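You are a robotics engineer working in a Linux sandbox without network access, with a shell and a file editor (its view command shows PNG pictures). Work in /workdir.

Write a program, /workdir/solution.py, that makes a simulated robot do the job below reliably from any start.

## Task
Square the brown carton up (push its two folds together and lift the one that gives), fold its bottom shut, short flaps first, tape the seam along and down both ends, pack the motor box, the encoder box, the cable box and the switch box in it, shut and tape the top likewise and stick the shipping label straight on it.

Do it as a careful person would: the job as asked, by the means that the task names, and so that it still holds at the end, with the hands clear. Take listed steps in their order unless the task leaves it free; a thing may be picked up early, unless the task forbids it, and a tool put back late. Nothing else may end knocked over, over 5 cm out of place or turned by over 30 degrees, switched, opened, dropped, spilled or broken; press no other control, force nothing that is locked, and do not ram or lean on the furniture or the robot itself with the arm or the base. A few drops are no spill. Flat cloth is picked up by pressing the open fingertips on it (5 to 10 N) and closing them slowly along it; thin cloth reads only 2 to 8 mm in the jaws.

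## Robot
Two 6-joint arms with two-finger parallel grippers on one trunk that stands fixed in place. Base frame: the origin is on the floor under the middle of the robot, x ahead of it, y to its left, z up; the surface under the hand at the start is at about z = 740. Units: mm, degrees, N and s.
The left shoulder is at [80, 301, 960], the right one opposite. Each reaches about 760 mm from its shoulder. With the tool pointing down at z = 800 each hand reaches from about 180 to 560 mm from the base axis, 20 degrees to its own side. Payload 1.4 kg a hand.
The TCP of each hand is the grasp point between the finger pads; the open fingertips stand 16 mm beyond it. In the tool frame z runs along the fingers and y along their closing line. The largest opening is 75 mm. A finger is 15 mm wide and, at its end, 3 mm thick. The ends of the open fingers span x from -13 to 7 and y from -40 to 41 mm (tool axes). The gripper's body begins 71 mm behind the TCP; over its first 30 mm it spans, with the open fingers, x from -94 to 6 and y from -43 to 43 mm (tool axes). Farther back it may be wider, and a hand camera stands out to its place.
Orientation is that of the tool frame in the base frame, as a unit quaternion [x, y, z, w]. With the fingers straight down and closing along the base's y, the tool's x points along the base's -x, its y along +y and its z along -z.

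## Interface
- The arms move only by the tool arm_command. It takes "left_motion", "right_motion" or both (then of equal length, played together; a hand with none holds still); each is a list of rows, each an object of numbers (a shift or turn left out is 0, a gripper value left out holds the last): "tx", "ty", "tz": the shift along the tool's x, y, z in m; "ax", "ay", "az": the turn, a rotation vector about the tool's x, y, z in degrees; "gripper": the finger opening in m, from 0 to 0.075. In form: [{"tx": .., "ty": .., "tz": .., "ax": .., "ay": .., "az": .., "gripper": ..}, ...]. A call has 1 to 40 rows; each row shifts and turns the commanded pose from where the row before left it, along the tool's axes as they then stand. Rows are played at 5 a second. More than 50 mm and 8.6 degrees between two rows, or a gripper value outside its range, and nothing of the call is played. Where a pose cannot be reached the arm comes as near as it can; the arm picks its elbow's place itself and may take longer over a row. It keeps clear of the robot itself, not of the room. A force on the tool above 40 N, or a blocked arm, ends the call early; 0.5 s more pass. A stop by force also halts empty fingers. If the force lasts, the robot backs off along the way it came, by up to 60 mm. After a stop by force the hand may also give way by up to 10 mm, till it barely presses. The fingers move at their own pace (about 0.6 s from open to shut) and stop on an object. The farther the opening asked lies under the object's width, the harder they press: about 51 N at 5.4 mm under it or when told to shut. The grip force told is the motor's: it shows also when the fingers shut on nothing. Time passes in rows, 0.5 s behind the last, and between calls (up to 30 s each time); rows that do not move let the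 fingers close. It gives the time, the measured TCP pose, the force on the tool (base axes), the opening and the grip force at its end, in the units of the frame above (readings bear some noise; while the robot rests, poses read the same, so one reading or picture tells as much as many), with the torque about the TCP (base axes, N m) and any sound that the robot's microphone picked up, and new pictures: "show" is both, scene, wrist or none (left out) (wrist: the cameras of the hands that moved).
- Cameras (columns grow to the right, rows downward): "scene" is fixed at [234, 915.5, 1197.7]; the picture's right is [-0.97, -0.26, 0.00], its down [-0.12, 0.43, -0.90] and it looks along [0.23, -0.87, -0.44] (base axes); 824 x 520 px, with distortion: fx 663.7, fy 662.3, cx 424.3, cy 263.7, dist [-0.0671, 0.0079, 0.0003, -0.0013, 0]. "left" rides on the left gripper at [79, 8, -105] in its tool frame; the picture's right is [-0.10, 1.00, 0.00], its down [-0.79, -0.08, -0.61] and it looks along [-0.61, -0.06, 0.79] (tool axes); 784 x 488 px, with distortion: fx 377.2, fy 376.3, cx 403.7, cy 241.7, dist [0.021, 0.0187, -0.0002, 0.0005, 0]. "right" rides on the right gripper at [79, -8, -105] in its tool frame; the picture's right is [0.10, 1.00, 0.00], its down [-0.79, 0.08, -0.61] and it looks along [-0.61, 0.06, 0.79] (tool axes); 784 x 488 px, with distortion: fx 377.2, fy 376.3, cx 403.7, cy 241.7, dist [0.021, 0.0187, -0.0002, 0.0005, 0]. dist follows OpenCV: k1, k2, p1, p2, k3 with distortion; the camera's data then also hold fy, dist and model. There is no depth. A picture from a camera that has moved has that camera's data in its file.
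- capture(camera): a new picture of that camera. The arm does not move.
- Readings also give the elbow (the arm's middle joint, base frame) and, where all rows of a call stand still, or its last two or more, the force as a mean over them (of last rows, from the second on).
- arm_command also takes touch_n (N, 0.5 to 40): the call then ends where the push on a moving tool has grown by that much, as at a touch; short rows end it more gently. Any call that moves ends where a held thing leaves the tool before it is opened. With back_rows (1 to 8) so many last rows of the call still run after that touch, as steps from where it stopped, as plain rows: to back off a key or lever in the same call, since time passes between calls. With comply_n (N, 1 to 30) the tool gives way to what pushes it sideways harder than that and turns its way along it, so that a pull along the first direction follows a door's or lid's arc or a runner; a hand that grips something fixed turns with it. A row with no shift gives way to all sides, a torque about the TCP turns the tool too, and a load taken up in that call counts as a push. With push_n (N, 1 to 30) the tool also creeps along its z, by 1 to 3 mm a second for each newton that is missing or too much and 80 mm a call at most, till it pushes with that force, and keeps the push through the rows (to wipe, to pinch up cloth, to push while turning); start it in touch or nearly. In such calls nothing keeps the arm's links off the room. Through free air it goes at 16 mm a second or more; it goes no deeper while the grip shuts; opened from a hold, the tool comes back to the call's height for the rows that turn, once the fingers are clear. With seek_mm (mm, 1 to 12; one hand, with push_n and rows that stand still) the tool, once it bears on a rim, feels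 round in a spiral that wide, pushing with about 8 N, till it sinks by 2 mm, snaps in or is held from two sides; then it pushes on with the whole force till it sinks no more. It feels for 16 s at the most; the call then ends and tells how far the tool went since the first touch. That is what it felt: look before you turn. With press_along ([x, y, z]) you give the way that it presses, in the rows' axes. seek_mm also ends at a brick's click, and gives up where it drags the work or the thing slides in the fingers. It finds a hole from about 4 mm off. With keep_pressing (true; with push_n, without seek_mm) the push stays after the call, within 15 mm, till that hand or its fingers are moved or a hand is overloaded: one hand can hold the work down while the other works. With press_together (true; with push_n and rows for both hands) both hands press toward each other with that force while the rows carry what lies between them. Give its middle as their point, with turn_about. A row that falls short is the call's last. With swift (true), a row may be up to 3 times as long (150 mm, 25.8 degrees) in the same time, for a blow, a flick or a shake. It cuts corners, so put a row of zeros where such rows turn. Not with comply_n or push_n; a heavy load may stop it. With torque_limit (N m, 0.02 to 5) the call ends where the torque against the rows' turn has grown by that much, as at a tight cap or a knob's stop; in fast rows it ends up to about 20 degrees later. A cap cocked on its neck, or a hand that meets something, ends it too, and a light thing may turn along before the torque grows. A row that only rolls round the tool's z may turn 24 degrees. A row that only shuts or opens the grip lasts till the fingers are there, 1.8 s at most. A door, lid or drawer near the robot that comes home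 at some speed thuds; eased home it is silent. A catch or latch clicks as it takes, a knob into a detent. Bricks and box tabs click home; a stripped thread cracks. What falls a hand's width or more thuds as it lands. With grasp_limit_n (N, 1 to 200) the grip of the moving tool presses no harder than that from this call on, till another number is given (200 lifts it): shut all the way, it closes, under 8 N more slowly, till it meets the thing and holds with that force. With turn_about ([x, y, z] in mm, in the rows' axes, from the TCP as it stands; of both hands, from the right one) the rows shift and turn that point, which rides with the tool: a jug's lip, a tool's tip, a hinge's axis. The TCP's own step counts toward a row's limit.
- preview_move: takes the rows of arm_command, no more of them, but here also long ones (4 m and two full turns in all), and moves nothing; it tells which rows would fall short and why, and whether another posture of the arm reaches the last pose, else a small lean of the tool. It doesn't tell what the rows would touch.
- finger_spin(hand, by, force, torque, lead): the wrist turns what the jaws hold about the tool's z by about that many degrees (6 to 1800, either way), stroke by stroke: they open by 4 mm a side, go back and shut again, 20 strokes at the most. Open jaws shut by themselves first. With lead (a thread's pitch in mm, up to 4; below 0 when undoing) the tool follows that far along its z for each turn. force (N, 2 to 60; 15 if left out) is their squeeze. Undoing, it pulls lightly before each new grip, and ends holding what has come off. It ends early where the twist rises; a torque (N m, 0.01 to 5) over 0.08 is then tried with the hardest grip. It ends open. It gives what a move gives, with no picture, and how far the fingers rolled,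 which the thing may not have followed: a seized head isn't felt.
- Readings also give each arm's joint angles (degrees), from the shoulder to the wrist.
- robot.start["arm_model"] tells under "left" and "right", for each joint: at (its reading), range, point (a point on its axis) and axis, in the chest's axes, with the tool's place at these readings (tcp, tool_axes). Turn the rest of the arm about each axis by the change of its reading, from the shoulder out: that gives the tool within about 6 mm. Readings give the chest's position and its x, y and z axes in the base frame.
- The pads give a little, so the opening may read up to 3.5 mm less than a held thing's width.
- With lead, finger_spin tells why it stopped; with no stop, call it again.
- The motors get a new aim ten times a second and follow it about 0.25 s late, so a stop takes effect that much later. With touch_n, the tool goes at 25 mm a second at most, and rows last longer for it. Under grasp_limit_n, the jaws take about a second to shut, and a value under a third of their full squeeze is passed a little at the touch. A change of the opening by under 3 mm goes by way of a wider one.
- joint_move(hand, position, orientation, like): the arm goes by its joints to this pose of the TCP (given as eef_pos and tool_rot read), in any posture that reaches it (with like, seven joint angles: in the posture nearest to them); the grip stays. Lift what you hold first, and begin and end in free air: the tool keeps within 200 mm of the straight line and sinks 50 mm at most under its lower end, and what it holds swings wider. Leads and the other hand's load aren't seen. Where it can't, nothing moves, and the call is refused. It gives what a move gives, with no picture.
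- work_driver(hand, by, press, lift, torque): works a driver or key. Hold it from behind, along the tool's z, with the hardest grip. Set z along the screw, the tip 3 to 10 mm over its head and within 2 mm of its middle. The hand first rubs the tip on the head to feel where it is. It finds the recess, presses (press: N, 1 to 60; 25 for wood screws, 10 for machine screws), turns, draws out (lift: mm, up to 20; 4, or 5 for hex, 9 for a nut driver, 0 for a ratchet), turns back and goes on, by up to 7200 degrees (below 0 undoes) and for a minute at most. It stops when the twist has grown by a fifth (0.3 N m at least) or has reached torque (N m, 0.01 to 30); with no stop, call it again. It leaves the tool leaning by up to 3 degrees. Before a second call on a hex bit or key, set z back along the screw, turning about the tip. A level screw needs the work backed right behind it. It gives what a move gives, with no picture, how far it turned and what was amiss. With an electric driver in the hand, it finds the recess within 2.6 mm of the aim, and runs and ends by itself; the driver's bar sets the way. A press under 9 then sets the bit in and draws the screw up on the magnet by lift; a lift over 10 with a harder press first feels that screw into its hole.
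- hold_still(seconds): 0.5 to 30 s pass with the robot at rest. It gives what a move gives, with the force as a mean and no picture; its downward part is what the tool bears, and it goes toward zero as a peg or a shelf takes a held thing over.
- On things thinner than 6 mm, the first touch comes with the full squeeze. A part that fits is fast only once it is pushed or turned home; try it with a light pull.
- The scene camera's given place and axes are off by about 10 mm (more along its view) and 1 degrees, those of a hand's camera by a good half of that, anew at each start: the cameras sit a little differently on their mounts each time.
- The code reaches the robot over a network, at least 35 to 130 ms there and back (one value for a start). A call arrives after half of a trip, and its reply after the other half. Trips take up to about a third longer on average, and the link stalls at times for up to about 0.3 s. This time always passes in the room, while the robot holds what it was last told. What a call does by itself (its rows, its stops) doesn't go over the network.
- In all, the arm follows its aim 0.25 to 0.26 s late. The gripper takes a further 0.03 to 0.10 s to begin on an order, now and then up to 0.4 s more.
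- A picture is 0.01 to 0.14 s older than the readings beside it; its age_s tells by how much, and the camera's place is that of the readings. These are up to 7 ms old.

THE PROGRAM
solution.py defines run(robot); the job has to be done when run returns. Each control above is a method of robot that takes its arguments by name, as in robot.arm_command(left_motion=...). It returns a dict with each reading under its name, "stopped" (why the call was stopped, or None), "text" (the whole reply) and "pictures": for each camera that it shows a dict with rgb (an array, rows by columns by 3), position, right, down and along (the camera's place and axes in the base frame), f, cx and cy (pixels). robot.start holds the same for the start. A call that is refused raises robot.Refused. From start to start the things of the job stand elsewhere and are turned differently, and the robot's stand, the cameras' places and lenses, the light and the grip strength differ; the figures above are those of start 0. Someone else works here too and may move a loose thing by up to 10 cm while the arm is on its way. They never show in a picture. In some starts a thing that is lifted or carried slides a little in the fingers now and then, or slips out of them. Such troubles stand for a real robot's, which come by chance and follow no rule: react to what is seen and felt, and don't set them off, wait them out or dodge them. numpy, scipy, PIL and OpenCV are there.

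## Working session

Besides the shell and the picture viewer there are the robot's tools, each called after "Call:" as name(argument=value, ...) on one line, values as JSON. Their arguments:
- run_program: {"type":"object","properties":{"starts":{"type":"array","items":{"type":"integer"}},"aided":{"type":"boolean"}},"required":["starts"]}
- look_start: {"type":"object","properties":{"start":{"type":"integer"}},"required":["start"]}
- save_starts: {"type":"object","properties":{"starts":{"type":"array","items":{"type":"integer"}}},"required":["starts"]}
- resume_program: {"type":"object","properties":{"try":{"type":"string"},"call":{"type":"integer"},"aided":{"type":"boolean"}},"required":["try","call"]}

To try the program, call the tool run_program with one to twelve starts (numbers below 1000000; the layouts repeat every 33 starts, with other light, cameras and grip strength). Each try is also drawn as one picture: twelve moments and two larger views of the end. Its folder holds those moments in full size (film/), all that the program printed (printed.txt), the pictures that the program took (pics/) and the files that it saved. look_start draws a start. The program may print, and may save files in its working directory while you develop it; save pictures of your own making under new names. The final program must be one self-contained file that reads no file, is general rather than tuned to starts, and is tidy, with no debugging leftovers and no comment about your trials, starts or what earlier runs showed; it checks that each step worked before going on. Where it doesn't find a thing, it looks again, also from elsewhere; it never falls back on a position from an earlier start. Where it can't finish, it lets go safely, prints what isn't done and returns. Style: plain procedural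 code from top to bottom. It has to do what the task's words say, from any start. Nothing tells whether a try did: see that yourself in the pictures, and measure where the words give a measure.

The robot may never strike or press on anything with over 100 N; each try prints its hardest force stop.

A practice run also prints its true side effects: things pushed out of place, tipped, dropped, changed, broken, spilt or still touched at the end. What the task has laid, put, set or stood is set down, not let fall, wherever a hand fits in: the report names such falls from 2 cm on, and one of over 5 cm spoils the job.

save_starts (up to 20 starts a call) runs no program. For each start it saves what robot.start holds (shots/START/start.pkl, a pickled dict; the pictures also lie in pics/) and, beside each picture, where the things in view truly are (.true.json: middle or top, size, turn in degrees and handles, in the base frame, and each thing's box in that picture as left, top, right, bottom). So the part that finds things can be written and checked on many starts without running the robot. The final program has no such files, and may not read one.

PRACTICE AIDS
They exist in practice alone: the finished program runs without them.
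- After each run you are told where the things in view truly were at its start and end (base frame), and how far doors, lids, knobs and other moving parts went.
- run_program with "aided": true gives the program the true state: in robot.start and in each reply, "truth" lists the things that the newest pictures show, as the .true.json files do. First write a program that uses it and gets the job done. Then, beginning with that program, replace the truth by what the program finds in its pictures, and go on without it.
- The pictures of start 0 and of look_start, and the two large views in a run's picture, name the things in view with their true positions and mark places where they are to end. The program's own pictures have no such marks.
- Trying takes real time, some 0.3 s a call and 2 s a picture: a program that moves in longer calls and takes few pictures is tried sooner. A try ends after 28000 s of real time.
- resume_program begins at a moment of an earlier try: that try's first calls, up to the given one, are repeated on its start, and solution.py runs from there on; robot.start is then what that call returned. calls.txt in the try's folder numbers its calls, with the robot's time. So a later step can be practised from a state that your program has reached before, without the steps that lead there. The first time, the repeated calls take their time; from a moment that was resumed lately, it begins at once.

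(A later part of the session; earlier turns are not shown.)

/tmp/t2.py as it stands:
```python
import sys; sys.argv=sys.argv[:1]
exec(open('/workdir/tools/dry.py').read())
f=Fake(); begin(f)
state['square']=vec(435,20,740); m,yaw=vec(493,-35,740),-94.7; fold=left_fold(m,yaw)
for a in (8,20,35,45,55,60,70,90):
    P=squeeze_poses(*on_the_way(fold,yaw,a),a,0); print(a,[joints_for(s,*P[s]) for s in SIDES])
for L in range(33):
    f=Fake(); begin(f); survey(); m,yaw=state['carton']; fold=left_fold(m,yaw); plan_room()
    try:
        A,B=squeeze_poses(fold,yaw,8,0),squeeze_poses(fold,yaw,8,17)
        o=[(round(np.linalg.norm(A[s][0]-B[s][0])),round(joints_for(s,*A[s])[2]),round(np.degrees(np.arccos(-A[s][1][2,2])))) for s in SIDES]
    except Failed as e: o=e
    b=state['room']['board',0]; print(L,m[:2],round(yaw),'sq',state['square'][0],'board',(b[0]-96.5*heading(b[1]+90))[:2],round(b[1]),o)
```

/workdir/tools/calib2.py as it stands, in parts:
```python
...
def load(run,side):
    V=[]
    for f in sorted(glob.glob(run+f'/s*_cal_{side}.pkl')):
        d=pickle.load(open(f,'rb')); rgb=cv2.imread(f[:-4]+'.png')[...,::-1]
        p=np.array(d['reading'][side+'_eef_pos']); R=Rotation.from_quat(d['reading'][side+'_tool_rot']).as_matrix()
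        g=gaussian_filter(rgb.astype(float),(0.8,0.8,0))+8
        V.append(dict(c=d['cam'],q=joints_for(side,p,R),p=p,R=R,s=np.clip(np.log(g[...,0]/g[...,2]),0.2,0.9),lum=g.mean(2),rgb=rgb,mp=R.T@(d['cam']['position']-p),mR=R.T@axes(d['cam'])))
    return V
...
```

```bash
cd /workdir; cat src/vision.py; cat runs/090_start6/log.txt | sed -n '/STEP 2/,$p' | cut -c1-260 | head -50
```

```text
# ---------------------------------------------------------------- pictures
# A view is a picture of a hand's camera, split by colour, together with the arm's readings at that moment.

COLOURS = {
    "card": lambda r, b, light: (r - b > 0.44) & (r > 0.1) & (r < 0.75) & (b < -0.8 * r),
    "orange": lambda r, b, light: (r > 0.42) & (b < -0.5 * r) & (b > -1.25 * r),
    "red": lambda r, b, light: (r > 0.35) & (b > -0.35 * r),
    "gun red": lambda r, b, light: (r > 0.35) & (b > -0.35 * r),
    "blue": lambda r, b, light: (r < -0.18) & (b > 0.24),
    "green": lambda r, b, light: (r < -0.33) & (b < -0.15),
    "yellow": lambda r, b, light: (r < 0.15) & (b < -1.2),
    "white": lambda r, b, light: (light > 1.4) & (abs(r) < 0.2) & (abs(b) < 0.25),
    "dark": lambda r, b, light: light < 0.65,
    "grey": lambda r, b, light: (light > 0.55) & (light < 1.4) & (abs(r) < 0.05) & (abs(b) < 0.07)}
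BOX_COLOUR = {"motor box": "blue", "encoder box": "green", "cable box": "orange", "switch box": "red"}
COARSE = 4
FINGER_CORNERS = np.array([(-14, -1, 17), (8, -1, 17), (-14, 4, 17), (8, 4, 17), (-38, -1, -8), (-80, -1, -60), (-80, 24, -60),
                           (8, -1, -72), (8, 25, -66)], float)


def mount_of(side, errors):
    place, axes = state["mount"][side]
    return place + errors[CAMERA_PLACE], from_rotvec(errors[CAMERA_TURN]) @ axes


def camera_pose(view, errors=None):
    """Where the camera of a view truly was, given its arm's errors."""
    side, q = view["side"], view["joints"][view["side"]]
    errors = state["errors"][side] if errors is None else errors
    key = errors.tobytes()
    if view.get("errors") != key:
        (p, R), (place, axes) = pose_for(side, q + unread(q, errors)), mount_of(side, errors)
        view.update(errors=key, camera=(p + errors[SEAT] - state["errors"][side][SEAT] + R @ place, R @ axes))
    return view["camera"]


def project(view, camera, points):
    f, fy, cx, cy, k1, k2 = view["lens"]
    q = (points - camera[0]) @ camera[1]
    xy = q[:, :2] / np.maximum(q[:, 2:], 15)
    square = np.minimum((xy * xy).sum(1, keepdims=True), 2.0)
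    return xy * (1 + k1 * square + k2 * square ** 2) * (f, fy) + (cx, cy)


def rays(view, camera, pixels):
    f, fy, cx, cy, k1, k2 = view["lens"]
    xy = (pixels - vec(cx, cy)) / (f, fy)
    square = (xy * xy).sum(-1, keepdims=True)
    d = np.concatenate([xy / (1 + k1 * square + k2 * square ** 2), np.ones_like(square)], -1) @ camera[1].T
    return d / np.linalg.norm(d, axis=-1, keepdims=True)


def at_height(view, pixels, height):
    """The points at a height that pixels of a view show."""
    camera = camera_pose(view)
    d = rays(view, camera, pixels)
    return camera[0] + d * (height - camera[0][2]) / np.minimum(d[..., 2:], -0.02)


def unhidden(view):
    """The part of a view, coarsely, that the robot's own arms do not cover."""
    rows, columns = view["shape"]
    pixels = COARSE * (np.dstack(np.meshgrid(np.arange(columns // COARSE), np.arange(rows // COARSE))) + 0.5)
    camera = camera_pose(view)
    d, fingers = rays(view, camera, pixels), np.zeros(pixels.shape[:2], np.uint8)
    mount = mount_of(view["side"], state["errors"][view["side"]])
    for mirror in (vec(1, 1, 1), vec(1, -1, 1)):
        corners = project(view, mount, (FINGER_CORNERS + view["widths"][view["side"]] / 2 * Y) * mirror)
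        cv2.fillConvexPoly(fingers, cv2.convexHull((corners / COARSE).astype(np.int32)), 1)
    free = cv2.dilate(fingers, np.ones((5, 5), np.uint8)) == 0
    for side in SIDES:
        q = view["joints"][side]
        balls, radii = body(side, (q + unread(q, state["errors"][side]))[None], vec(view["widths"][side]))
        first = 2 * len(FINGER_BALLS) if side == view["side"] else 0
        balls, radii = balls[0, first:] - camera[0], radii[first:] + (0 if side == view["side"] else 12)
        distances = np.linalg.norm(balls, axis=1)
        apart = distances > radii + 25
        free &= (d @ (balls[apart] / distances[apart, None]).T < np.sqrt(1 - (radii / distances)[apart] ** 2)).all(-1)
    return free


def snapshot(side):
    shot = picture(side)
    place, axes = state["mount"][side]
    R = camera_axes(shot) @ axes.T
    q = joints_for(side, shot["position"] - R @ place + state["errors"][side][SEAT], R)
    view = {"side": side, "shape": shot["rgb"].shape[:2], "masks": {}, "widths": {hand: opening(hand) for hand in SIDES},
            "joints": {side: q, OTHER[side]: read_joints(OTHER[side])},
            "lens": (shot["f"], shot.get("fy", shot["f"]), shot["cx"], shot["cy"], *shot.get("dist", (0, 0))[:2])}
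    view["free"] = unhidden(view)
    rgb = cv2.GaussianBlur(shot["rgb"].astype(np.float32), (0, 0), 0.9) + 6
    hues = np.dstack([np.log(rgb[..., 0] / rgb[..., 1]), np.log(rgb[..., 2] / rgb[..., 1]), rgb.mean(2)])
    rows, columns = np.nonzero(view["free"])
    middling = (abs(at_height(view, COARSE * np.column_stack([columns, rows]), TABLE) - vec(450, 50, 0))[:, :2] < (170, 430)).all(1)
    samples = hues[COARSE * rows[middling], COARSE * columns[middling]]
    samples = samples[(abs(samples[:, 0] - 0.05) < 0.17) & (abs(samples[:, 1] + 0.1) < 0.22) & (samples[:, 2] > 65)]
    if len(samples) > 400:
        state["greys"][side].append(np.median(samples, axis=0))
    grey = np.median(state["greys"][side] or [(0.05, -0.1, 105)], axis=0)
    r, b, light = hues[..., 0] - grey[0], hues[..., 1] - grey[1], hues[..., 2] / grey[2]
    view["warmth"] = (r - b).astype(np.float16)
    for colour, test in COLOURS.items():
        view["masks"][colour] = (test(r, b, light) & ((rgb.max(2) > 26) | (colour == "dark"))).astype(np.uint8)
    return view


def outlines(mask, least=40):
    contours = cv2.findContours(cv2.morphologyEx(mask, cv2.MORPH_CLOSE, np.ones((5, 5), np.uint8)), cv2.RETR_LIST, cv2.CHAIN_APPROX_SIMPLE)[0]
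    return [cv2.convexHull(contour)[:, 0] for contour in contours if -cv2.contourArea(contour, True) > least]


def blobs(view, colour):
    """The convex outlines of the patches of a colour, together with the white labels printed on them."""
    if (colour, "blobs") not in view:
        hulls = outlines(view["masks"][colour])
        if colour == "white":
            hulls = [hull for hull in hulls if hull.min() > 1 and (hull.max(0) < vec(*view["shape"][::-1]) - 2).all()]
        elif colour in BOX_COLOUR.values() and hulls:
            mask = np.zeros(view["shape"], np.uint8)
            for hull in hulls:
                cv2.fillConvexPoly(mask, hull, 1)
                for label in blobs(view, "white"):
                    touching = sum(cv2.pointPolygonTest(hull, point.tolist(), True) > -4 for point in label.astype(float))
                    if touching > 1 and cv2.contourArea(label) < 3 * cv2.contourArea(hull):
                        cv2.fillConvexPoly(mask, label, 1)
            hulls = outlines(mask)
        view[colour, "blobs"] = hulls
    return view[colour, "blobs"]


def layer(view, colour):
    """A view's mask of a colour with print and labels filled in, fine and as coarse votes for and against."""
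    if (colour, "layer") not in view:
        mask = view["masks"][colour].copy()
        for hull in blobs(view, colour) if colour not in ("card", "grey") else ():
            cv2.fillConvexPoly(mask, hull, 255)
        mask = 255 * np.minimum(mask, 1)
        view[colour, "layer"] = cv2.GaussianBlur(mask, (0, 0), 1.0), cv2.resize(mask, view["free"].shape[::-1], interpolation=cv2.INTER_AREA)
    fine, coarse = view[colour, "layer"]
    return fine, (coarse / np.float32(127.5) - 1) * view["free"]


# ---------------------------------------------------------------- fitting shapes to views
# A shape is a list of convex parts, each given by its corners; a place is its x, y and yaw on the table.

def block(x, y, z):
    return np.array([(a, b, c) for a in x for b in y for c in z], float)


def disc(x, y, radius, heights):
    return np.array([(x + radius * np.cos(a), y + radius * np.sin(a), z) for a in np.arange(20) * np.pi / 10 for z in heights])


def placed(points, place):
    c, s = np.cos(np.radians(place[2])), np.sin(np.radians(place[2]))
    return points @ np.array([(c, s, 0), (-s, c, 0), (0, 0, 1)]) + (place[0], place[1], TABLE + (place[3] if len(place) > 3 else 0))


def silhouette(view, camera, shape, place, scale):
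    mask = np.zeros((view["shape"][0] // scale, view["shape"][1] // scale), np.uint8)
    for part in shape:
        points = placed(part, place)
        if ((points - camera[0]) @ camera[1][:, 2]).max() > 40:
            pixels = np.clip((project(view, camera, points) + 0.5) / scale - 0.5, -1500, 1500)
            cv2.fillConvexPoly(mask, cv2.convexHull(np.round(8 * pixels).astype(np.int32)), 1, shift=3)
    return mask


def search(views, shape, colour, starts, steps=(16, 8, 4)):
    """Places near the starts, best first, where the shape covers most of its colour and has least of it around."""
    cameras, worths = [camera_pose(view) for view in views], [layer(view, colour)[1] for view in views]
    size = np.linalg.norm(np.concatenate(shape)[:, :2], axis=1).max()

    def votes(place):
        total = 0.0
        for view, camera, worth in zip(views, cameras, worths):
            mask = silhouette(view, camera, shape, place, COARSE)
            x, y, w, h = cv2.boundingRect(mask)
            near = np.s_[max(y - 3, 0):y + h + 3, max(x - 3, 0):x + w + 3]
            around = cv2.dilate(mask[near], np.ones((7, 7), np.uint8)) > mask[near]
            total += worth[near][mask[near] > 0].sum() - 0.7 * np.maximum(worth[near][around], 0).sum()
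        return total

    best = sorted(((votes(place), *place) for place in starts), reverse=True)[:10]
    for step in steps:
        for k, (score, *place) in enumerate(best):
            for _ in range(12):
                trials = [place + sign * step * way for sign in (1, -1) for way in (X, Y, 70 / size * Z)]
                trial = max((votes(trial), *trial) for trial in trials)
                if trial[0] <= score:
                    break
                score, *place = best[k] = trial
        best.sort(reverse=True)
        best = [one for k, one in enumerate(best) if all(np.abs(np.subtract(one, other)[1:]).max() > 2 * step for other in best[:k])][:5]
    return [vec(*place) for _, *place in best]


def find_edges(view, camera, shape, place, colour, reach):
    """Points on the shape's outline, with the nearest edge of its colour across it: points, pixels, normals, found."""
    points, tangents, middles = [], [], []
    for part in shape:
        corners = placed(part, place) - camera[0]
        q = corners @ tool(corners.mean(0), camera[1][:, 0])
        ring = part[cv2.convexHull((500 * q[:, :2] / np.maximum(q[:, 2:], 5)).astype(np.float32), returnPoints=False)[:, 0]]
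        for a, b in zip(ring, np.roll(ring, 1, axis=0)):
            count = max(1, int(400 * np.linalg.norm(b - a) / np.linalg.norm(corners.mean(0)) / 9))
            points += [a + (k + 0.5) / count * (b - a) for k in range(count)]
            tangents += [(b - a) / (np.linalg.norm(b - a) + 1e-9)] * count
            middles += [part.mean(0)] * count
    points, tangents, middles = np.array(points), np.array(tangents), np.array(middles)
    pixels, along, inward = (project(view, camera, placed(points + step, place)) for step in (0, tangents, (middles - points) / 100))
    normals = (along - pixels)[:, ::-1] * (1, -1)
    normals *= -np.sign((normals * (inward - pixels)).sum(1, keepdims=True)) / (np.linalg.norm(normals, axis=1, keepdims=True) + 1e-9)
    steps = np.arange(-reach - 2, reach + 2.1, 0.5)
    lines = (pixels[:, None] + steps[:, None] * normals[:, None]).astype(np.float32)

    def along_lines(image, scale=1, outside=0):
        return cv2.remap(image.astype(np.float32), (lines + 0.5) / scale - 0.5, None, cv2.INTER_LINEAR, borderValue=outside)

    seen = along_lines(view["free"], COARSE) > 0.99
    profile = along_lines(layer(view, colour)[0]) / 255
    falls = (profile[:, :-8] - profile[:, 8:]) * seen[:, :-8] * seen[:, 8:]
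    nearest = (falls * (1 - 0.4 * abs(steps[4:-4]) / reach)).argmax(1)
    weights = np.maximum(falls - 0.3, 0) * (abs(np.arange(falls.shape[1]) - nearest[:, None]) <= 5)
    shift = weights @ steps[4:-4] / (weights.sum(1) + 1e-9)
    middle = len(steps) // 2
    outline = (seen[:, middle - 6] & seen[:, middle + 6] & ((placed(points, place) - camera[0]) @ camera[1][:, 2] > 40)
               & (along_lines(silhouette(view, camera, shape, place, 1))[:, middle + 7] < 0.5))
    found = falls[np.arange(len(points)), nearest] > 0.6
    return points[outline], (pixels + shift[:, None] * normals)[outline], normals[outline], found[outline]


def adjust(sights, guess, spreads, unpack, reaches, more_misses=lambda x: ()):
    """Fit unknowns so that outlines fall on edges; returns them, their uncertainty and the share of outline that fits.

    sights are (view, shape, colour); unpack turns the unknowns into a camera pose and a place for each of them."""
    def misses(x, edges):
        return np.concatenate([((project(view, camera, placed(points[found], place)) - pixels[found]) * normals[found]).sum(1)
                               for (view, _, _), (camera, place), (points, pixels, normals, found) in zip(sights, unpack(x), edges)]
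                              + [more_misses(x)])

    x, spreads = np.array(guess, float), np.array(spreads, float)
    for reach in reaches:
        edges = [find_edges(view, camera, shape, place, colour, reach)
                 for (view, shape, colour), (camera, place) in zip(sights, unpack(x))]
        miss = misses(x, edges)
        on_outline = np.arange(len(miss)) < len(miss) - len(more_misses(x))
        slopes = np.column_stack([(misses(x + 0.01 * step, edges) - miss) / 0.01 for step in np.eye(len(x))])
        for tolerance in max(reach / 6, 1.0) * vec(4, 2, 1, 1):
            weights = np.where(on_outline, 1 / (1 + (miss / tolerance) ** 2) / 6, 1)
            information = slopes.T @ (weights[:, None] * slopes) + np.diag(spreads ** -2)
            x = x - np.linalg.solve(information, slopes.T @ (weights * miss) + (x - guess) / spreads ** 2)
            miss = misses(x, edges)
    fitting = (abs(miss[on_outline]) < 3.5).sum() / max(sum(len(found) for *_, found in edges), 12)
    return x, np.sqrt(np.diag(np.linalg.inv(information))), fitting


def refine(views, shape, colour, place, reaches=(14, 8, 5)):
    cameras = [camera_pose(view) for view in views]
    return adjust([(view, shape, colour) for view in views], place, (40, 40, 25, 6)[:len(place)],
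                  lambda x: [(camera, x) for camera in cameras], reaches)


def showing(views, shape, place, most=6):
    """The views that show most of a shape at this place, and from steepest above."""
    def worth(view):
        camera = camera_pose(view)
        steepness = unit(camera[0] - placed(np.concatenate(shape), place).mean(0))[2]
        return np.sqrt((silhouette(view, camera, shape, place, COARSE) * view["free"]).sum()) * max(steepness - 0.2, 0)

    ranked = sorted(((worth(view), k) for k, view in enumerate(views)), reverse=True)
    return [views[k] for value, k in ranked[:most] if value > 0.4 * ranked[0][0]]


def best_fit(views, shape, colour, starts, vague=3.0):
    """The share of a shape's outline that fits the views at its best place near the starts, and that place."""
    best = 0.0, None
    for place in search(views, shape, colour, starts)[:3]:
        best_views = showing(views, shape, place)
        if best_views and best[0] < 0.6:
            place, spread, fitting = refine(best_views, shape, colour, place)
            dev_fit(colour, place, spread, fitting, len(best_views))
            if fitting > best[0] and spread[:2].max() < vague:
                best = fitting, place
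    return best


def locate(views, shape, colour, starts, least=0.55, vague=3.0):
    fitting, place = best_fit(views, shape, colour, starts, vague)
    return place if fitting > least else None


def coverage(views, shape, place, colour, but=()):
    """The share of a shape's visible silhouette, apart from another shape's, that has a colour."""
    votes = np.concatenate([layer(view, colour)[1][view["free"] & (
        silhouette(view, camera_pose(view), shape, place, COARSE) > silhouette(view, camera_pose(view), but, place, COARSE))]
        for view in views])
    return (votes > 0).sum() / max(len(votes), 1)


def require_still_there(sides, shape, colour, middle, yaw, what):
    """Check from where the hands stand that a thing's outline is still where it was seen."""
    views, place = [snapshot(side) for side in sides], vec(*middle[:2], yaw)
    now, _, fitting = refine(views, shape, colour, place, (24, 14, 8))
    dev_note('still there', now - place, fitting, coverage(views, shape, place, colour))
    require(fitting > 0.4 and np.abs(now - place).max() < 14, f"the {what} is no longer where it was seen")


def spots_of(views, colour, height, least=300, most=20000):
    """Where the patches of a colour would lie if they were at a height; least and most bound their area in mm2."""
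    spots = []
    for view in views:
        for hull in blobs(view, colour):
            spot = at_height(view, hull.mean(0), TABLE + height)
            area = cv2.contourArea(hull) * (np.linalg.norm(spot - camera_pose(view)[0]) / view["lens"][0]) ** 2
            if least < area < most and 160 < spot[0] < 950 and abs(spot[1]) < 700:
                if all(np.linalg.norm(spot[:2] - other) > 15 for other in spots):
                    spots.append(spot[:2])
    return spots


def starts_at(spots, yaws, local=(0, 0)):
    """Places that put a point of a shape on each of the spots."""
    return [(*(spot - placed(vec(*local, 0), (0, 0, yaw))[:2]), yaw) for spot in spots for yaw in yaws]


def on_table(place):
    return vec(place[0], place[1], TABLE), place[2]


def around(middle, yaw, reach=100, step=50, turns=(0,)):
    return [(middle[0] + x, middle[1] + y, yaw + a) for x in range(-reach, reach + 1, step)
            for y in range(-reach, reach + 1, step) for a in turns]


# ---------------------------------------------------------------- looking

def look_pose(side, target, distance, azimuth, elevation, roll=0.0):
    """The tool pose from which the camera sees a target just beyond the fingers."""
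    d = np.cos(np.radians(elevation)) * heading(azimuth) - np.sin(np.radians(elevation)) * Z
    return at(target - distance * d, turn(d, roll) @ tool(d, -Z) @ turn(Y, 26), state["mount"][side][0])


def view_pose(side, target, distance, azimuth, elevation, roll=0):
    """The free pose for looking at a target that is nearest to the one wished for."""
    options = [(abs(more) / 6 + abs(aside) / 3 + abs(steeper) + abs(other - roll) / 5, distance + more, azimuth + aside, elevation + steeper, other)
               for more in (-100, -50, 0, 50, 120, 200) for aside in range(-60, 61, 15) for steeper in range(-32, 41, 8)
               for other in (0, 25, -25) if 26 < elevation + steeper < 87]
    for _, *option in sorted(options):
        pose = look_pose(side, target, *option)
        if margin(side, *pose) > 6:
            joints = {side: joints_for(side, *pose)[None], OTHER[side]: joints_for(OTHER[side], *measured(OTHER[side]))[None]}
            if gaps_along(joints, dict.fromkeys(SIDES, vec(75)), [side]).min() > 25:
                return pose
    raise Failed(f"the {side} hand has no room to look from")


def look_from(**poses):
    try:
        swing(grips={side: 75 for side in poses if not state["carried"][side]}, **poses)
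    except OutOfReach:
        for side in poses:
            settle(side)
    return [snapshot(side) for side in poses]


def find(what, side, targets, distance, place_in):
    """Look at the targets, then at the first one from other sides, till place_in finds a place in the views."""
    views = []
    for target, more, aside, elevation in ([(targets[0], 0, 0, 62)] + [(target, 100, 0, 54) for target in targets[1:]]
                                           + [(targets[0], 100, aside, 54) for aside in (40, -40)]):
        views += look_from(**{side: view_pose(side, target, distance + more, bearing(target - SHOULDER[side]) + aside, elevation)})
        place = place_in(views)
        if place is not None:
            return place
    raise Failed(f"the {what} is nowhere to be seen")
STEP 2 squaring the carton | call 63 t=90.1 rt=166 cpu=21
#64 t=93.5 look_from L[ 403.2  129.  1015.9] e[ 0.   1.6 -0.5] F[-0.5  1.7 -1.7] w74.6 R[ 400.4 -197.4 1013.8] e[-1.6 -1.5 -0.6] F[ 1.9 -0.7  0.6] w75.0 
snap s031_findcarton_left call 65
snap s032_findcarton_right call 66
   FIT card [493.1 -35.2 -94.7] sd [0.4 1.2 0.2] share 0.98 views 2
   CARTON flat [493.1 -35.2] -94.7 
   TRUE babo=0 bato=0 frbo=0 lebo=0 lewa=2 ribo=-0 rito=-0
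#67 t=97.7 take_folds L[510.8 187.2 864.1] e[-0.6  0.8  3.3] F[-1.7  0.7  0.4] w0.0 R[ 475.9 -252.1  863.8] e[0.9 1.4 1.7] F[1.4 0.5 0.7] w0.0 
snap s033_still_left call 68
snap s034_still_right call 69
   NOTE still there [ 3.9 -0.2  1.5] 0.86 0.99
#70 t=99.5 take_folds L[511.9 187.  771.2] e[0.5 0.6 6.3] F[-0.9 -0.3  1.8] w0.0 R[ 476.9 -251.6  768.1] e[1.9 1.9 2. ] F[-0.8 -0.4  0.2] w0.0 
#71 t=100.9 take_folds L[511.5 186.2 752.3] e[ 0.  -0.1  6.4] F[-1.6  0.6  2.2] w0.0 R[ 476.9 -251.6  755.4] e[1.9 1.9 8.3] F[-0.5 -0.3  3.5] w0.0 
#72 t=102.8 take_folds L[510.4 176.  752.9] e[ 7.9 23.   7.4] F[-0.3  6.2  2.4] w0.0 R[ 478.4 -241.   755.9] e[ -3.5 -28.7   2. ] F[ 2.1 -5.5 -0.5] w0.0 
   NOTE apart 413.31 419.0
#73 t=105.2 crack_open L[509.8 171.5 753.9] e[ 19.   70.9 -13.3] F[ 3.1 15.3  4.2] w0.0 R[ 476.9 -235.8  767.3] e[-10.8 -84.1 -13.7] F[ -0.5 -15.8  -0.2] w0.0 
#74 t=107.8 crack_open L[507.2 176.2 754.6] e[22.  34.6 -6.7] F[ 7.6  6.9 -0.1] w0.0 R[ 462.8 -226.9  838.9] e[ -1.2 -39.1  -4.5] F[ 1.  -7.5  0.4] w0.0 
   NOTE cracked 17 407.38
#75 t=110.1 raise_walls L[459.5 171.8 753.6] e[ 24.   33.7 -13.4] F[ 3.   1.4 -0.8] w0.0 R[ 432.3 -176.2  896.8] e[ -3.3 -81.  -11.7] F[-0.8 -1.6 -0.2] w0.0 stops so far: 1, the hardest at 40 N ; stopped in row 9 (left hand): the force on the tool passed its l
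   TROUBLE Failed('a move was stopped: stopped in row 9 (left hand): the force on the tool passed its limit at 40 N (the readings are from after the stop); the commanded pose is now the measured one') ['square_up:1920', 'raise_walls:1178', 'move:284', 'play:21
snap s035_trouble_scene call 76
   TRUE c[450.0, 40.0, 745.0] yaw-95.0 tilt1 babo=0 bato=0 lebo=0 leto=0 lewa=58 ribo=-0 rito=-0
#77 t=111.2 get_clear L[458.3 184.8 779.4] e[-0.4 -0.5 -5.2] F[ 1.3  1.5 -2.3] w0.0 R[ 431.4 -179.6  925.3] e[-0.7  0.7 -6.2] F[ 1.  -0.5 -1.3] w0.0 stops so far: 1, the hardest at 40 N
#78 t=112.4 get_clear L[457.9 197.2 846.4] e[ 0.1 -1.6 -4.3] F[ 0.2 -1.  -1.8] w0.0 R[ 432.6 -182.2 1000.9] e[ 0.9  2.2 -0.3] F[-4.7 -0.6 -2.4] w0.0 stops so far: 1, the hardest at 40 N
#79 t=113.5 get_clear L[457.1 197.9 907.6] e[-0.7 -0.9 -3.1] F[ 1.1  0.8 -1.9] w0.0 R[ 433.1 -182.1 1000.8] e[ 1.3  2.3 -0.3] F[-2.6  0.  -1.2] w0.0 stops so far: 1, the hardest at 40 N
#80 t=115.5 get_clear L[ 291.1  327.7 1037.5] e[ 1.1 -2.3 -2.5] F[-0.3  1.  -2.2] w0.0 stops so far: 1, the hardest at 40 N
#81 t=116.3 settle L[ 290.2  330.1 1038.4] e[ 0.2  0.1 -1.6] F[-1.5 -0.3 -0.7] w0.0 R[ 433.4 -182.  1001.2] e[1.6 2.4 0. ] F[-1.4  0.1 -0.7] w0.0 stops so far: 1, the hardest at 40 N
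#82 t=118.1 get_clear R[ 292.1 -327.5 1034.8] e[ 2.1  2.5 -5.2] F[0.9 0.8 1.8] w0.0 stops so far: 1, the hardest at 40 N
#83 t=118.8 settle L[ 290.2  330.1 1038.4] e[ 0.2  0.1 -1.6] F[-0.8 -0.7 -0.8] w0.0 R[ 290.  -330.  1037.6] e[-0.  -0.  -2.4] F[-0.3 -0.2 -0.7] w0.0 stops so far: 1, the hardest at 40 N
#84 t=121.3 look_from L[ 400.4  127.5 1017.2] e[-1.8  1.8  0.8] F[ 1.1 -0.8  1.3] w75.0 R[ 399.  -198.1 1013.2] e[-2.1 -0.5 -1.2] F[1.9 1.2 0.8] w75.0 stops so far: 1, the hardest at 40 N
snap s036_findcarton_left call 85
snap s037_findcarton_right call 86
   FIT card [449.  -25.5 -94. ] sd [0.5 1.7 0.2] share 0.49 views 2
   FIT card [457.2 -15.  -92. ] sd [0.5 1.5 0.2] share 0.42 views 2
   FIT card [464.1 -26.1 -90.2] sd [0.5 1.3 0.2] share 0.32 views 2
   FIT card [459.3 -64.3 -59.7] sd [2.5 3.5 1.2] share 0.03 views 2
   FIT card [441.8 -70.1 -65.5] sd [2.1 1.8 1. ] share 0.04 views 2
   FIT card [464.9  -5.8 -97.6] sd [1.1 1.6 0.8] share 0.12 views 2
   CARTON flat [449.  -25.5] -94.0 err u 1.5 v -2.0 yaw -2.0
   TRUE c[454.0, 60.0, 742.0] yaw-92.0 tilt0 babo=0 bato=0 frbo=0 lebo=0 leto=0 lewa=8 ribo=0 rito=0
#87 t=124.6 make_room L[ 290.5  330.2 1039.8] e[ 0.5  0.2 -0.2] F[ 2.4 -1.6  1.9] w75.0 stops so far: 1, the hardest at 40 N
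#88 t=127.2 look_from R[ 465.4 -312.5  971.6] e[0.5 1.  0.8] F[-5.6 -0.7 -2.6] w75.0 stops so far: 1, the hardest at 40 N
snap s038_findgun_right call 89
   FIT gun red [ 504.6 -462.7   53.7] sd [0.9 0.9 0.5] share 0.69 views 1
   GUN [ 504.6 -462.7] 53.7 true ([507.0, -458.0, 769.0], 54.0, 0)
#90 t=129.1 make_room R[ 288.8 -329.9 1041.9] e[-1.2  0.1  1.9] F[ 1.2  0.5 -0.6] w75.0 stops so far: 1, the hardest at 40 N
#91 t=131.2 take_folds L[462.5 201.  859.9] e[-2.1  4.7 -1. ] F[-6.6 -0.1 -0.5] w0.0 R[ 430.8 -242.2  860.7] e[-2.8  1.7 -1.4] F[-2.6  0.5 -0.1] w0.0 stops so far: 1, the hardest at 40 N
snap s039_still_left call 92
snap s040_still_right call 93
   NOTE still there [27.3  1.   1.7] 0.64 1.0
```

View /workdir/runs/090_start6/s035_trouble_scene.png

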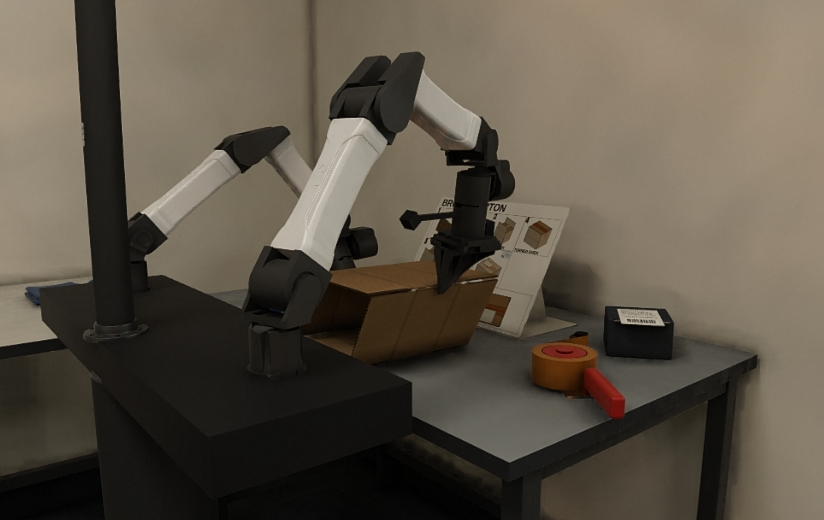

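```bash
cd /workdir; ls runs | tail -20; grep -A14 '^STEP 2' runs/086_start4/log.txt | cut -c1-230; grep -E 'raise_walls|square' runs/086_start4/log.txt | cut -c1-200 | head -20; sed -n 75,76p runs/090_start6/calls.txt
```

```text
077_start4
078_start4
079_start4
080_start4
081_start4
082_start0
082_start4
082_start6
082_start8
083_start4
084_start4
085_start0
085_start4
086_start0
086_start4
087_start4
088_start4
089_start4
090_start0
090_start6
STEP 2 squaring the carton | call 72 t=95.1 rt=164 cpu=19
#74 t=98.8 look_from L[ 336.5  182.7 1015.7] e[-1.3  0.8  0.9] F[0.4 1.1 0.6] w74.5 R[ 337.  -149.  1012.9] e[ 0.3 -5.6 -1.7] F[-3.9 -2.  -3.1] w74.9 
snap s035_findcarton_left call 75
snap s036_findcarton_right call 76
   FIT card [428.5  19.  -90.3] sd [0.4 1.1 0.2] share 1.00 views 2
   CARTON flat [428.5  19. ] -90.3 
   TRUE babo=0 frbo=0 lebo=0 leto=0 lewa=2 ribo=-0 rito=-0
#77 t=103.1 crack_open L[425.7 238.7 862.2] e[-3.9 -0.7  2.8] F[-5.2 -0.2 -0.2] w0.0 R[ 428.2 -203.8  864.3] e[ 0.9 -1.7  2.2] F[-4.7 -1.5 -1. ] w0.0 
snap s037_still_left call 78
snap s038_still_right call 79
   NOTE still there [-1.1  1.9  0.9] 0.81 0.99
#80 t=105.0 crack_open L[431.  239.7 766.4] e[1.8 0.3 2.9] F[-2.1 -1.   0.4] w0.0 R[ 433.6 -203.3  768.1] e[ 6.4 -1.2  2. ] F[-4.6 -0.6  1.5] w0.0 
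#81 t=106.1 crack_open L[430.8 239.  752.2] e[ 1.7 -0.5  5.7] F[ 0.  -0.1  3.5] w0.0 R[ 431.9 -203.6  752.2] e[ 4.7 -1.5  3.1] F[-0.7  0.6  0.2] w0.0 
#82 t=107.7 crack_open L[428.8 226.5 753.2] e[-0.3 24.5 -2. ] F[ 0.   6.6 -0.9] w0.0 R[ 432.  -190.9  752.3] e[  1.  -28.8  -4.9] F[-4.  -8.   1.4] w0.0 
   NOTE apart 412.8 419
#84 t=113.0 raise_walls L[421.2 213.3 753.1] e[  4.9  36.5 -12.2] F[ 1.9  6.3 -2. ] w0.0 R[ 417.5 -191.2  857.9] e[  1.3 -35.7  -7.1] F[ 5.4 -4.5  0.1] w0.0 
   TROUBLE the hands did not get hold of the carton ['square_up:1783', 'raise_walls:1122', 'require_held:1066', 'require:27']
   TROUBLE the hands did not get hold of the carton ['square_up:1782', 'crack_open:1106', 'require_held:1066', 'require:27']
#122 t=160.1 raise_walls L[404.2 207.8 754.1] e[  3.   26.5 -11.2] F[-1.2  3.3 -1.8] w0.0 R[ 407.  -176.2  858.9] e[ -1.8 -24.   -6.1] F[ 3.4 -3.9  1.3] w0.0 
#124 t=162.6 raise_walls L[403.  151.4 757.6] e[ 2.4 12.2 -8.6] F[ 0.   1.1 -1.8] w0.0 R[ 401.9 -105.1  907.3] e[ 1.1 -9.  -1.7] F[-3.4 -3.7 -0.7] w0.0 
#126 t=165.2 raise_walls L[402.9 150.7 758.1] e[ 2.3 11.5 -8.1] F[-1.   1.5 -1.5] w0.0 R[ 402.2 -104.8  907.3] e[ 1.3 -8.6 -1.7] F[-2.1 -2.   0.8] w0.0 
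#127 t=167.8 raise_walls L[401.2 147.4 753.4] e[ 2.1 -0.3  3.3] F[3.1 0.2 1.9] w0.0 R[ 400.6 -263.3  806.5] e[0.6 3.8 1.1] F[0.2 0.6 1.8] w0.0 
#129 t=169.6 raise_walls R[ 396.5 -227.6  917.1] e[ 2.4 -0.3 -1.6] F[ 3.8 -1.1 -0.1] w0.0 
#130 t=171.0 raise_walls R[ 394.2 -227.2  916.1] e[ 0.1  0.1 -2.7] F[ 0.9 -0.1 -0.6] w75.1 
#131 t=172.6 raise_walls R[ 394.9 -221.5  840.3] e[0.8 0.8 1.5] F[-1.8 -0.5  0.4] w75.1 
#133 t=175.8 raise_walls L[401.2 150.3 756. ] e[ 0.9  7.3 -7. ] F[-0.2  1.  -1.5] w0.0 R[389.6 -57.9 919.7] e[-0.3 -4.6 -2.5] F[-2.4 -3.2 -1.1] w75.1 
#135 t=177.3 raise_walls R[391.  -60.1 915.6] e[19.1 13.5 28.9] F[-1.1 -0.7  8.5] w75.1 
#136 t=179.1 raise_walls L[399.  270.2 912.4] e[-1.3 -2.8 -0.7] F[-2.3 -0.5 -1.8] w0.0 
#138 t=181.5 raise_walls R[389.6  40.  880.1] e[ 8.1  6.4 24.6] F[-2.5 -4.4  6. ] w74.9 
#140 t=185.1 raise_walls L[399.5 270.3 912.7] e[-0.8 -2.7 -0.4] F[ 0.1 -0.3  0.2] w0.0 R[389.6  40.  880.1] e[ 8.1  6.4 24.6] F[-2.4 -3.1  5.5] w74.9 
#141 t=187.5 raise_walls R[393.6 -71.3 962. ] e[-0.5  1.7 -3.6] F[1.8 2.1 0.1] w75.1 
75 110.1 s arm_command
76 110.2 s capture
```

```bash
cd /workdir; grep -E 'BOX|GUN' runs/090_start6/log.txt | cut -c1-200 | head -20; ls runs/090_start6/film | head -30; cat runs/090_start6/printed.txt | head; python3 - <<'E'
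import pickle,numpy as np
np.set_printoptions(precision=0,suppress=True)
d=pickle.load(open('/workdir/runs/090_start6/s035_trouble_scene.pkl','rb'))
for k,v in d['state']['room'].items(): print(k,v)
print(d['reading'])
E
```

```text
   BOX motor box [496.8 328. ] -90 true ([495.0, 327.0, 760.0], -90.0, 0)
   BOX encoder box [765.7 396.8] 30 true ([765.0, 400.0, 757.0], 33.0, 0)
   BOX cable box [653.1 413.1] -34 true ([651.0, 413.0, 754.0], -29.0, 0)
   BOX switch box [602.5 273.5] 195 true ([602.0, 273.0, 755.0], 14.0, 0)
   GUN [ 454.2 -347.1] 7.2 true ([456.0, -343.0, 769.0], 7.0, 0)
   GUN [ 506.1 -461.4] 53.9 true ([507.0, -458.0, 769.0], 54.0, 0)
   BOX motor box [496.  325.9] -90 true ([495.0, 327.0, 760.0], -90.0, 0)
   BOX motor box [400. 350.] 0 true ([400.0, 348.0, 760.0], -179.0, 0)
   GUN [ 504.6 -462.7] 53.7 true ([507.0, -458.0, 769.0], 54.0, 0)
   GUN [ 505.  -462.2] 53.7 true ([507.0, -458.0, 769.0], 54.0, 0)
00_0s.png
01_10s.png
02_31s.png
03_44s.png
04_62s.png
05_83s.png
06_98s.png
07_116s.png
08_131s.png
09_139s.png
10_162s.png
11_178s.png
Trouble: a move was stopped: stopped in row 9 (left hand): the force on the tool passed its limit at 40 N (the readings are from after the stop); the commanded pose is now the measured one.
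Trouble: the carton is no longer where it was seen.
Trouble: the carton is no longer where it was seen.
Trouble: the carton is no longer where it was seen.
Not done: squaring the carton; turning its bottom up; folding the short bottom flaps; shutting and taping the bottom; sliding the carton back; turning it on its side; turning it upright; packing the motor box; packing the encoder box; packing the cable box; packing the switch box; folding the short top flaps; shutting and taping the top; putting the tape gun back; sliding the carton back; taking the label; laying it on the carton; pressing it down; clearing the hands.
carton (array([493., -35., 740.]), np.float64(-94.74201516508465), np.float64(206.0), np.float64(135.5), np.float64(751.0))
encoder box (array([766., 397., 740.]), np.float64(30.26170619222108), 37.5, 25.0, 775.0)
cable box (array([653., 413., 740.]), np.float64(-33.87886928247959), 42.5, 26.0, 768.0)
switch box (array([603., 274., 740.]), np.float64(194.5415671748187), 35.0, 22.5, 770.0)
roll (array([ 564., -339.,  740.]), np.float64(53.88140065754394), 50, 50, 798.0)
handle (array([ 512., -453.,  740.]), np.float64(53.88140065754394), 72, 12, 787.0)
roller (array([ 644., -302.,  740.]), np.float64(53.88140065754394), 38, 28, 795.0)
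feeder (array([ 807., -326.,  740.]), np.float64(-52.302829459034314), 60, 72, 815.0)
('board', 0) (array([795.,  89., 740.]), np.float64(-90.74652186288634), 210, np.float64(96.5), 784.0)
('board', 1) (array([806.,  89., 740.]), np.float64(-90.74652186288634), 210, np.float64(85.29044011112256), 828.0)
('board', 2) (array([817.,  88., 740.]), np.float64(-90.74652186288634), 210, np.float64(74.08088022224513), 872.0)
('board', 3) (array([829.,  88., 740.]), np.float64(-90.74652186288634), 210, np.float64(62.8713203333677), 916.0)
('board', 4) (array([840.,  88., 740.]), np.float64(-90.74652186288634), 210, np.float64(51.66176044449027), 960.0)
('board', 5) (array([851.,  88., 740.]), np.float64(-90.74652186288634), 210, np.float64(40.45220055561283), 1004.0)
dish (array([496., 488., 740.]), 0, 60, 60, 762.0)
ball (array([496., 488., 740.]), 0, 33, 33, 810.0)
motor box (array([400., 350., 740.]), 0, 50.0, 27.5, 780.0)
{'stopped': 'stopped in row 9 (left hand): the force on the tool passed its limit at 40 N (the readings are from after the stop); the commanded pose is now the measured one', 'time': 110.1, 'left_eef_pos': [458.3, 167.3, 757.1], 'left_tool_rot': [0.028, 0.957, -0.282, 0.059], 'left_wrist_force': [3.0, 1.4, -0.8], 'left_moment': [0.05, 0.05, -0.01], 'left_gripper_width': 0.0, 'left_grasp_force': 42.1, 'left_joint angles': [5.8, 49.0, 0.0, 93.9, 26.8, 57.9, 5.4], 'left_elbow': [278.0, 277.9, 1133.0], 'right_eef_pos': [432.3, -169.4, 897.8], 'right_tool_rot': [0.036, 0.995, 0.085, 0.025], 'right_wrist_force': [-0.8, -1.6, -0.2], 'right_moment': [0.0, 0.0, 0.03], 'right_gripper_width': 0.0, 'right_grasp_force': 41.9, 'right_joint angles': [13.7, 32.8, 0.0, 81.1, 60.6, 81.4, 18.3], 'right_elbow': [218.1, -260.9, 1182.1], "left joints allow a turn about the tool's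 z of": [130.0, -110.0], "right joints allow a turn about the tool's z of": [100.0, -140.0], 'chest position': [-0.1, -0.2, 960.1], 'chest axes': [[1.0, 0.0, 0.0], [0.0, 1.0, 0.0], [0.0, 0.0, 1.0]], 'stops so far': '1, the hardest at 40 N', 'stopped in row 9 (left hand)': 'the force on the tool passed its limit at 40 N (the readings are from after the stop); the commanded pose is now the measured one'}
```

View /workdir/runs/090_start6/s033_still_left.png

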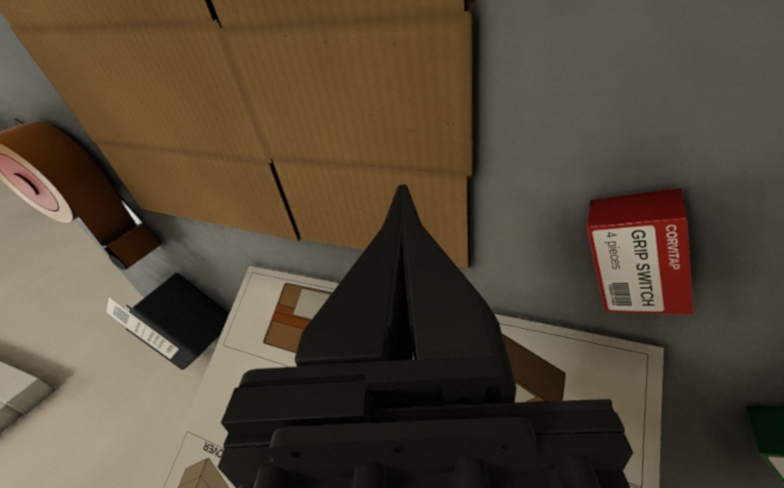

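```bash
cd /workdir; python3 /tmp/t2.py 2>&1 | tail -33 | sed 's/np.float64//g' | cut -c1-120
```

```text
0 [440.  65.] -117 sq 400.0 board [663.  86.] -93 [(101, 37, 26), (130, 106, 4)]
1 [ 286. -124.] -91 sq 360.0 board [510. -74.] -90 [(73, 129, 24), (65, 135, 4)]
2 [426.  39.] -105 sq 400.0 board [757.  54.] -90 [(85, 63, 24), (108, 102, 4)]
3 [350. -60.] -90 sq 400.0 board [596. -26.] -90 [(63, 118, 24), (74, 117, 4)]
4 [430.  20.] -90 sq 400.0 board [709.  24.] -89 [(70, 94, 24), (92, 86, 4)]
5 [ 404. -124.] -89 sq 400.0 board [673. -10.] -99 [(75, 100, 24), (80, 100, 4)]
6 [494. -32.] -94 sq 435.0 board [784. -32.] -90 [(84, 57, 24), (95, 71, 4)]
7 [331.  40.] -71 sq 400.0 board [675.  71.] -89 [(56, 150, 24), (83, 94, 4)]
8 [430. -30.] -90 sq 400.0 board [718. -10.] -89 [(70, 94, 24), (86, 91, 4)]
9 [365.   4.] -96 sq 400.0 board [672. -53.] -87 [(66, 105, 24), (90, 114, 4)]
10 [372.  59.] -92 sq 400.0 board [673. 131.] -92 [(67, 108, 24), (97, 102, 4)]
11 [430.  70.] -90 sq 400.0 board [725.  54.] -90 [(73, 92, 24), (98, 79, 4)]
12 [392. -21.] -90 sq 400.0 board [649.  -8.] -90 [(65, 107, 24), (83, 102, 4)]
13 [480. -80.] -90 sq 435.0 board [745. -91.] -91 [(79, 73, 24), (91, 73, 4)]
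14 [444. -62.] -102 sq 400.0 board [734. -62.] -90 [(84, 59, 24), (87, 101, 4)]
15 [408.  -5.] -96 sq 400.0 board [698.  -5.] -90 [(72, 91, 24), (90, 103, 4)]
16 [435.  34.] -84 sq 400.0 board [725.  34.] -90 [(66, 103, 24), (94, 74, 4)]
17 [288. -40.] -78 sq 400.0 board [575. -40.] -90 [(71, 152, 24), (70, 121, 4)]
18 [404. -76.] -60 sq 400.0 board [717. -13.] -91 [(114, 143, 24), (100, 64, 4)]
19 [358. -80.] -90 sq 400.0 board [585. -21.] -79 [(66, 115, 24), (73, 115, 4)]
20 [500. -75.] -81 sq 435.0 board [753.  28.] -88 [(78, 86, 24), (101, 44, 4)]
21 [467.  33.] -90 sq 422.0 board [757.  33.] -90 [(76, 80, 24), (97, 70, 4)]
22 [507. -52.] -65 sq 435.0 board [799.  87.] -90 [(89, 112, 24), (116, 35, 13)]
23 [ 409. -141.] -129 sq 400.0 board [644. -47.] -92 [(113, 37, 33), (102, 136, 4)]
24 [373.  87.] -119 sq 400.0 board [614. 101.] -91 [(91, 54, 24), (144, 120, 4)]
25 [319.  31.] -92 sq 400.0 board [622.  96.] -90 [(59, 124, 24), (92, 120, 4)]
26 [377. -25.] -84 sq 400.0 board [769. -40.] -86 [(62, 121, 24), (80, 101, 4)]
27 [351. -57.] -86 sq 400.0 board [714.  -8.] -90 [(64, 124, 24), (74, 112, 4)]
28 [380. -80.] -90 sq 400.0 board [652. -73.] -91 [(68, 109, 24), (76, 109, 4)]
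29 [ 368. -115.] -94 sq 400.0 board [580. -83.] -85 [(70, 103, 24), (72, 116, 4)]
30 [465. -78.] -101 sq 419.7812353929937 board [703. -89.] -87 [(87, 48, 24), (87, 94, 4)]
31 [340. -39.] -85 sq 400.0 board [672. -11.] -92 [(61, 129, 24), (75, 113, 4)]
32 [430.  20.] -90 sq 400.0 board [711.  29.] -90 [(70, 94, 24), (92, 86, 4)]
```

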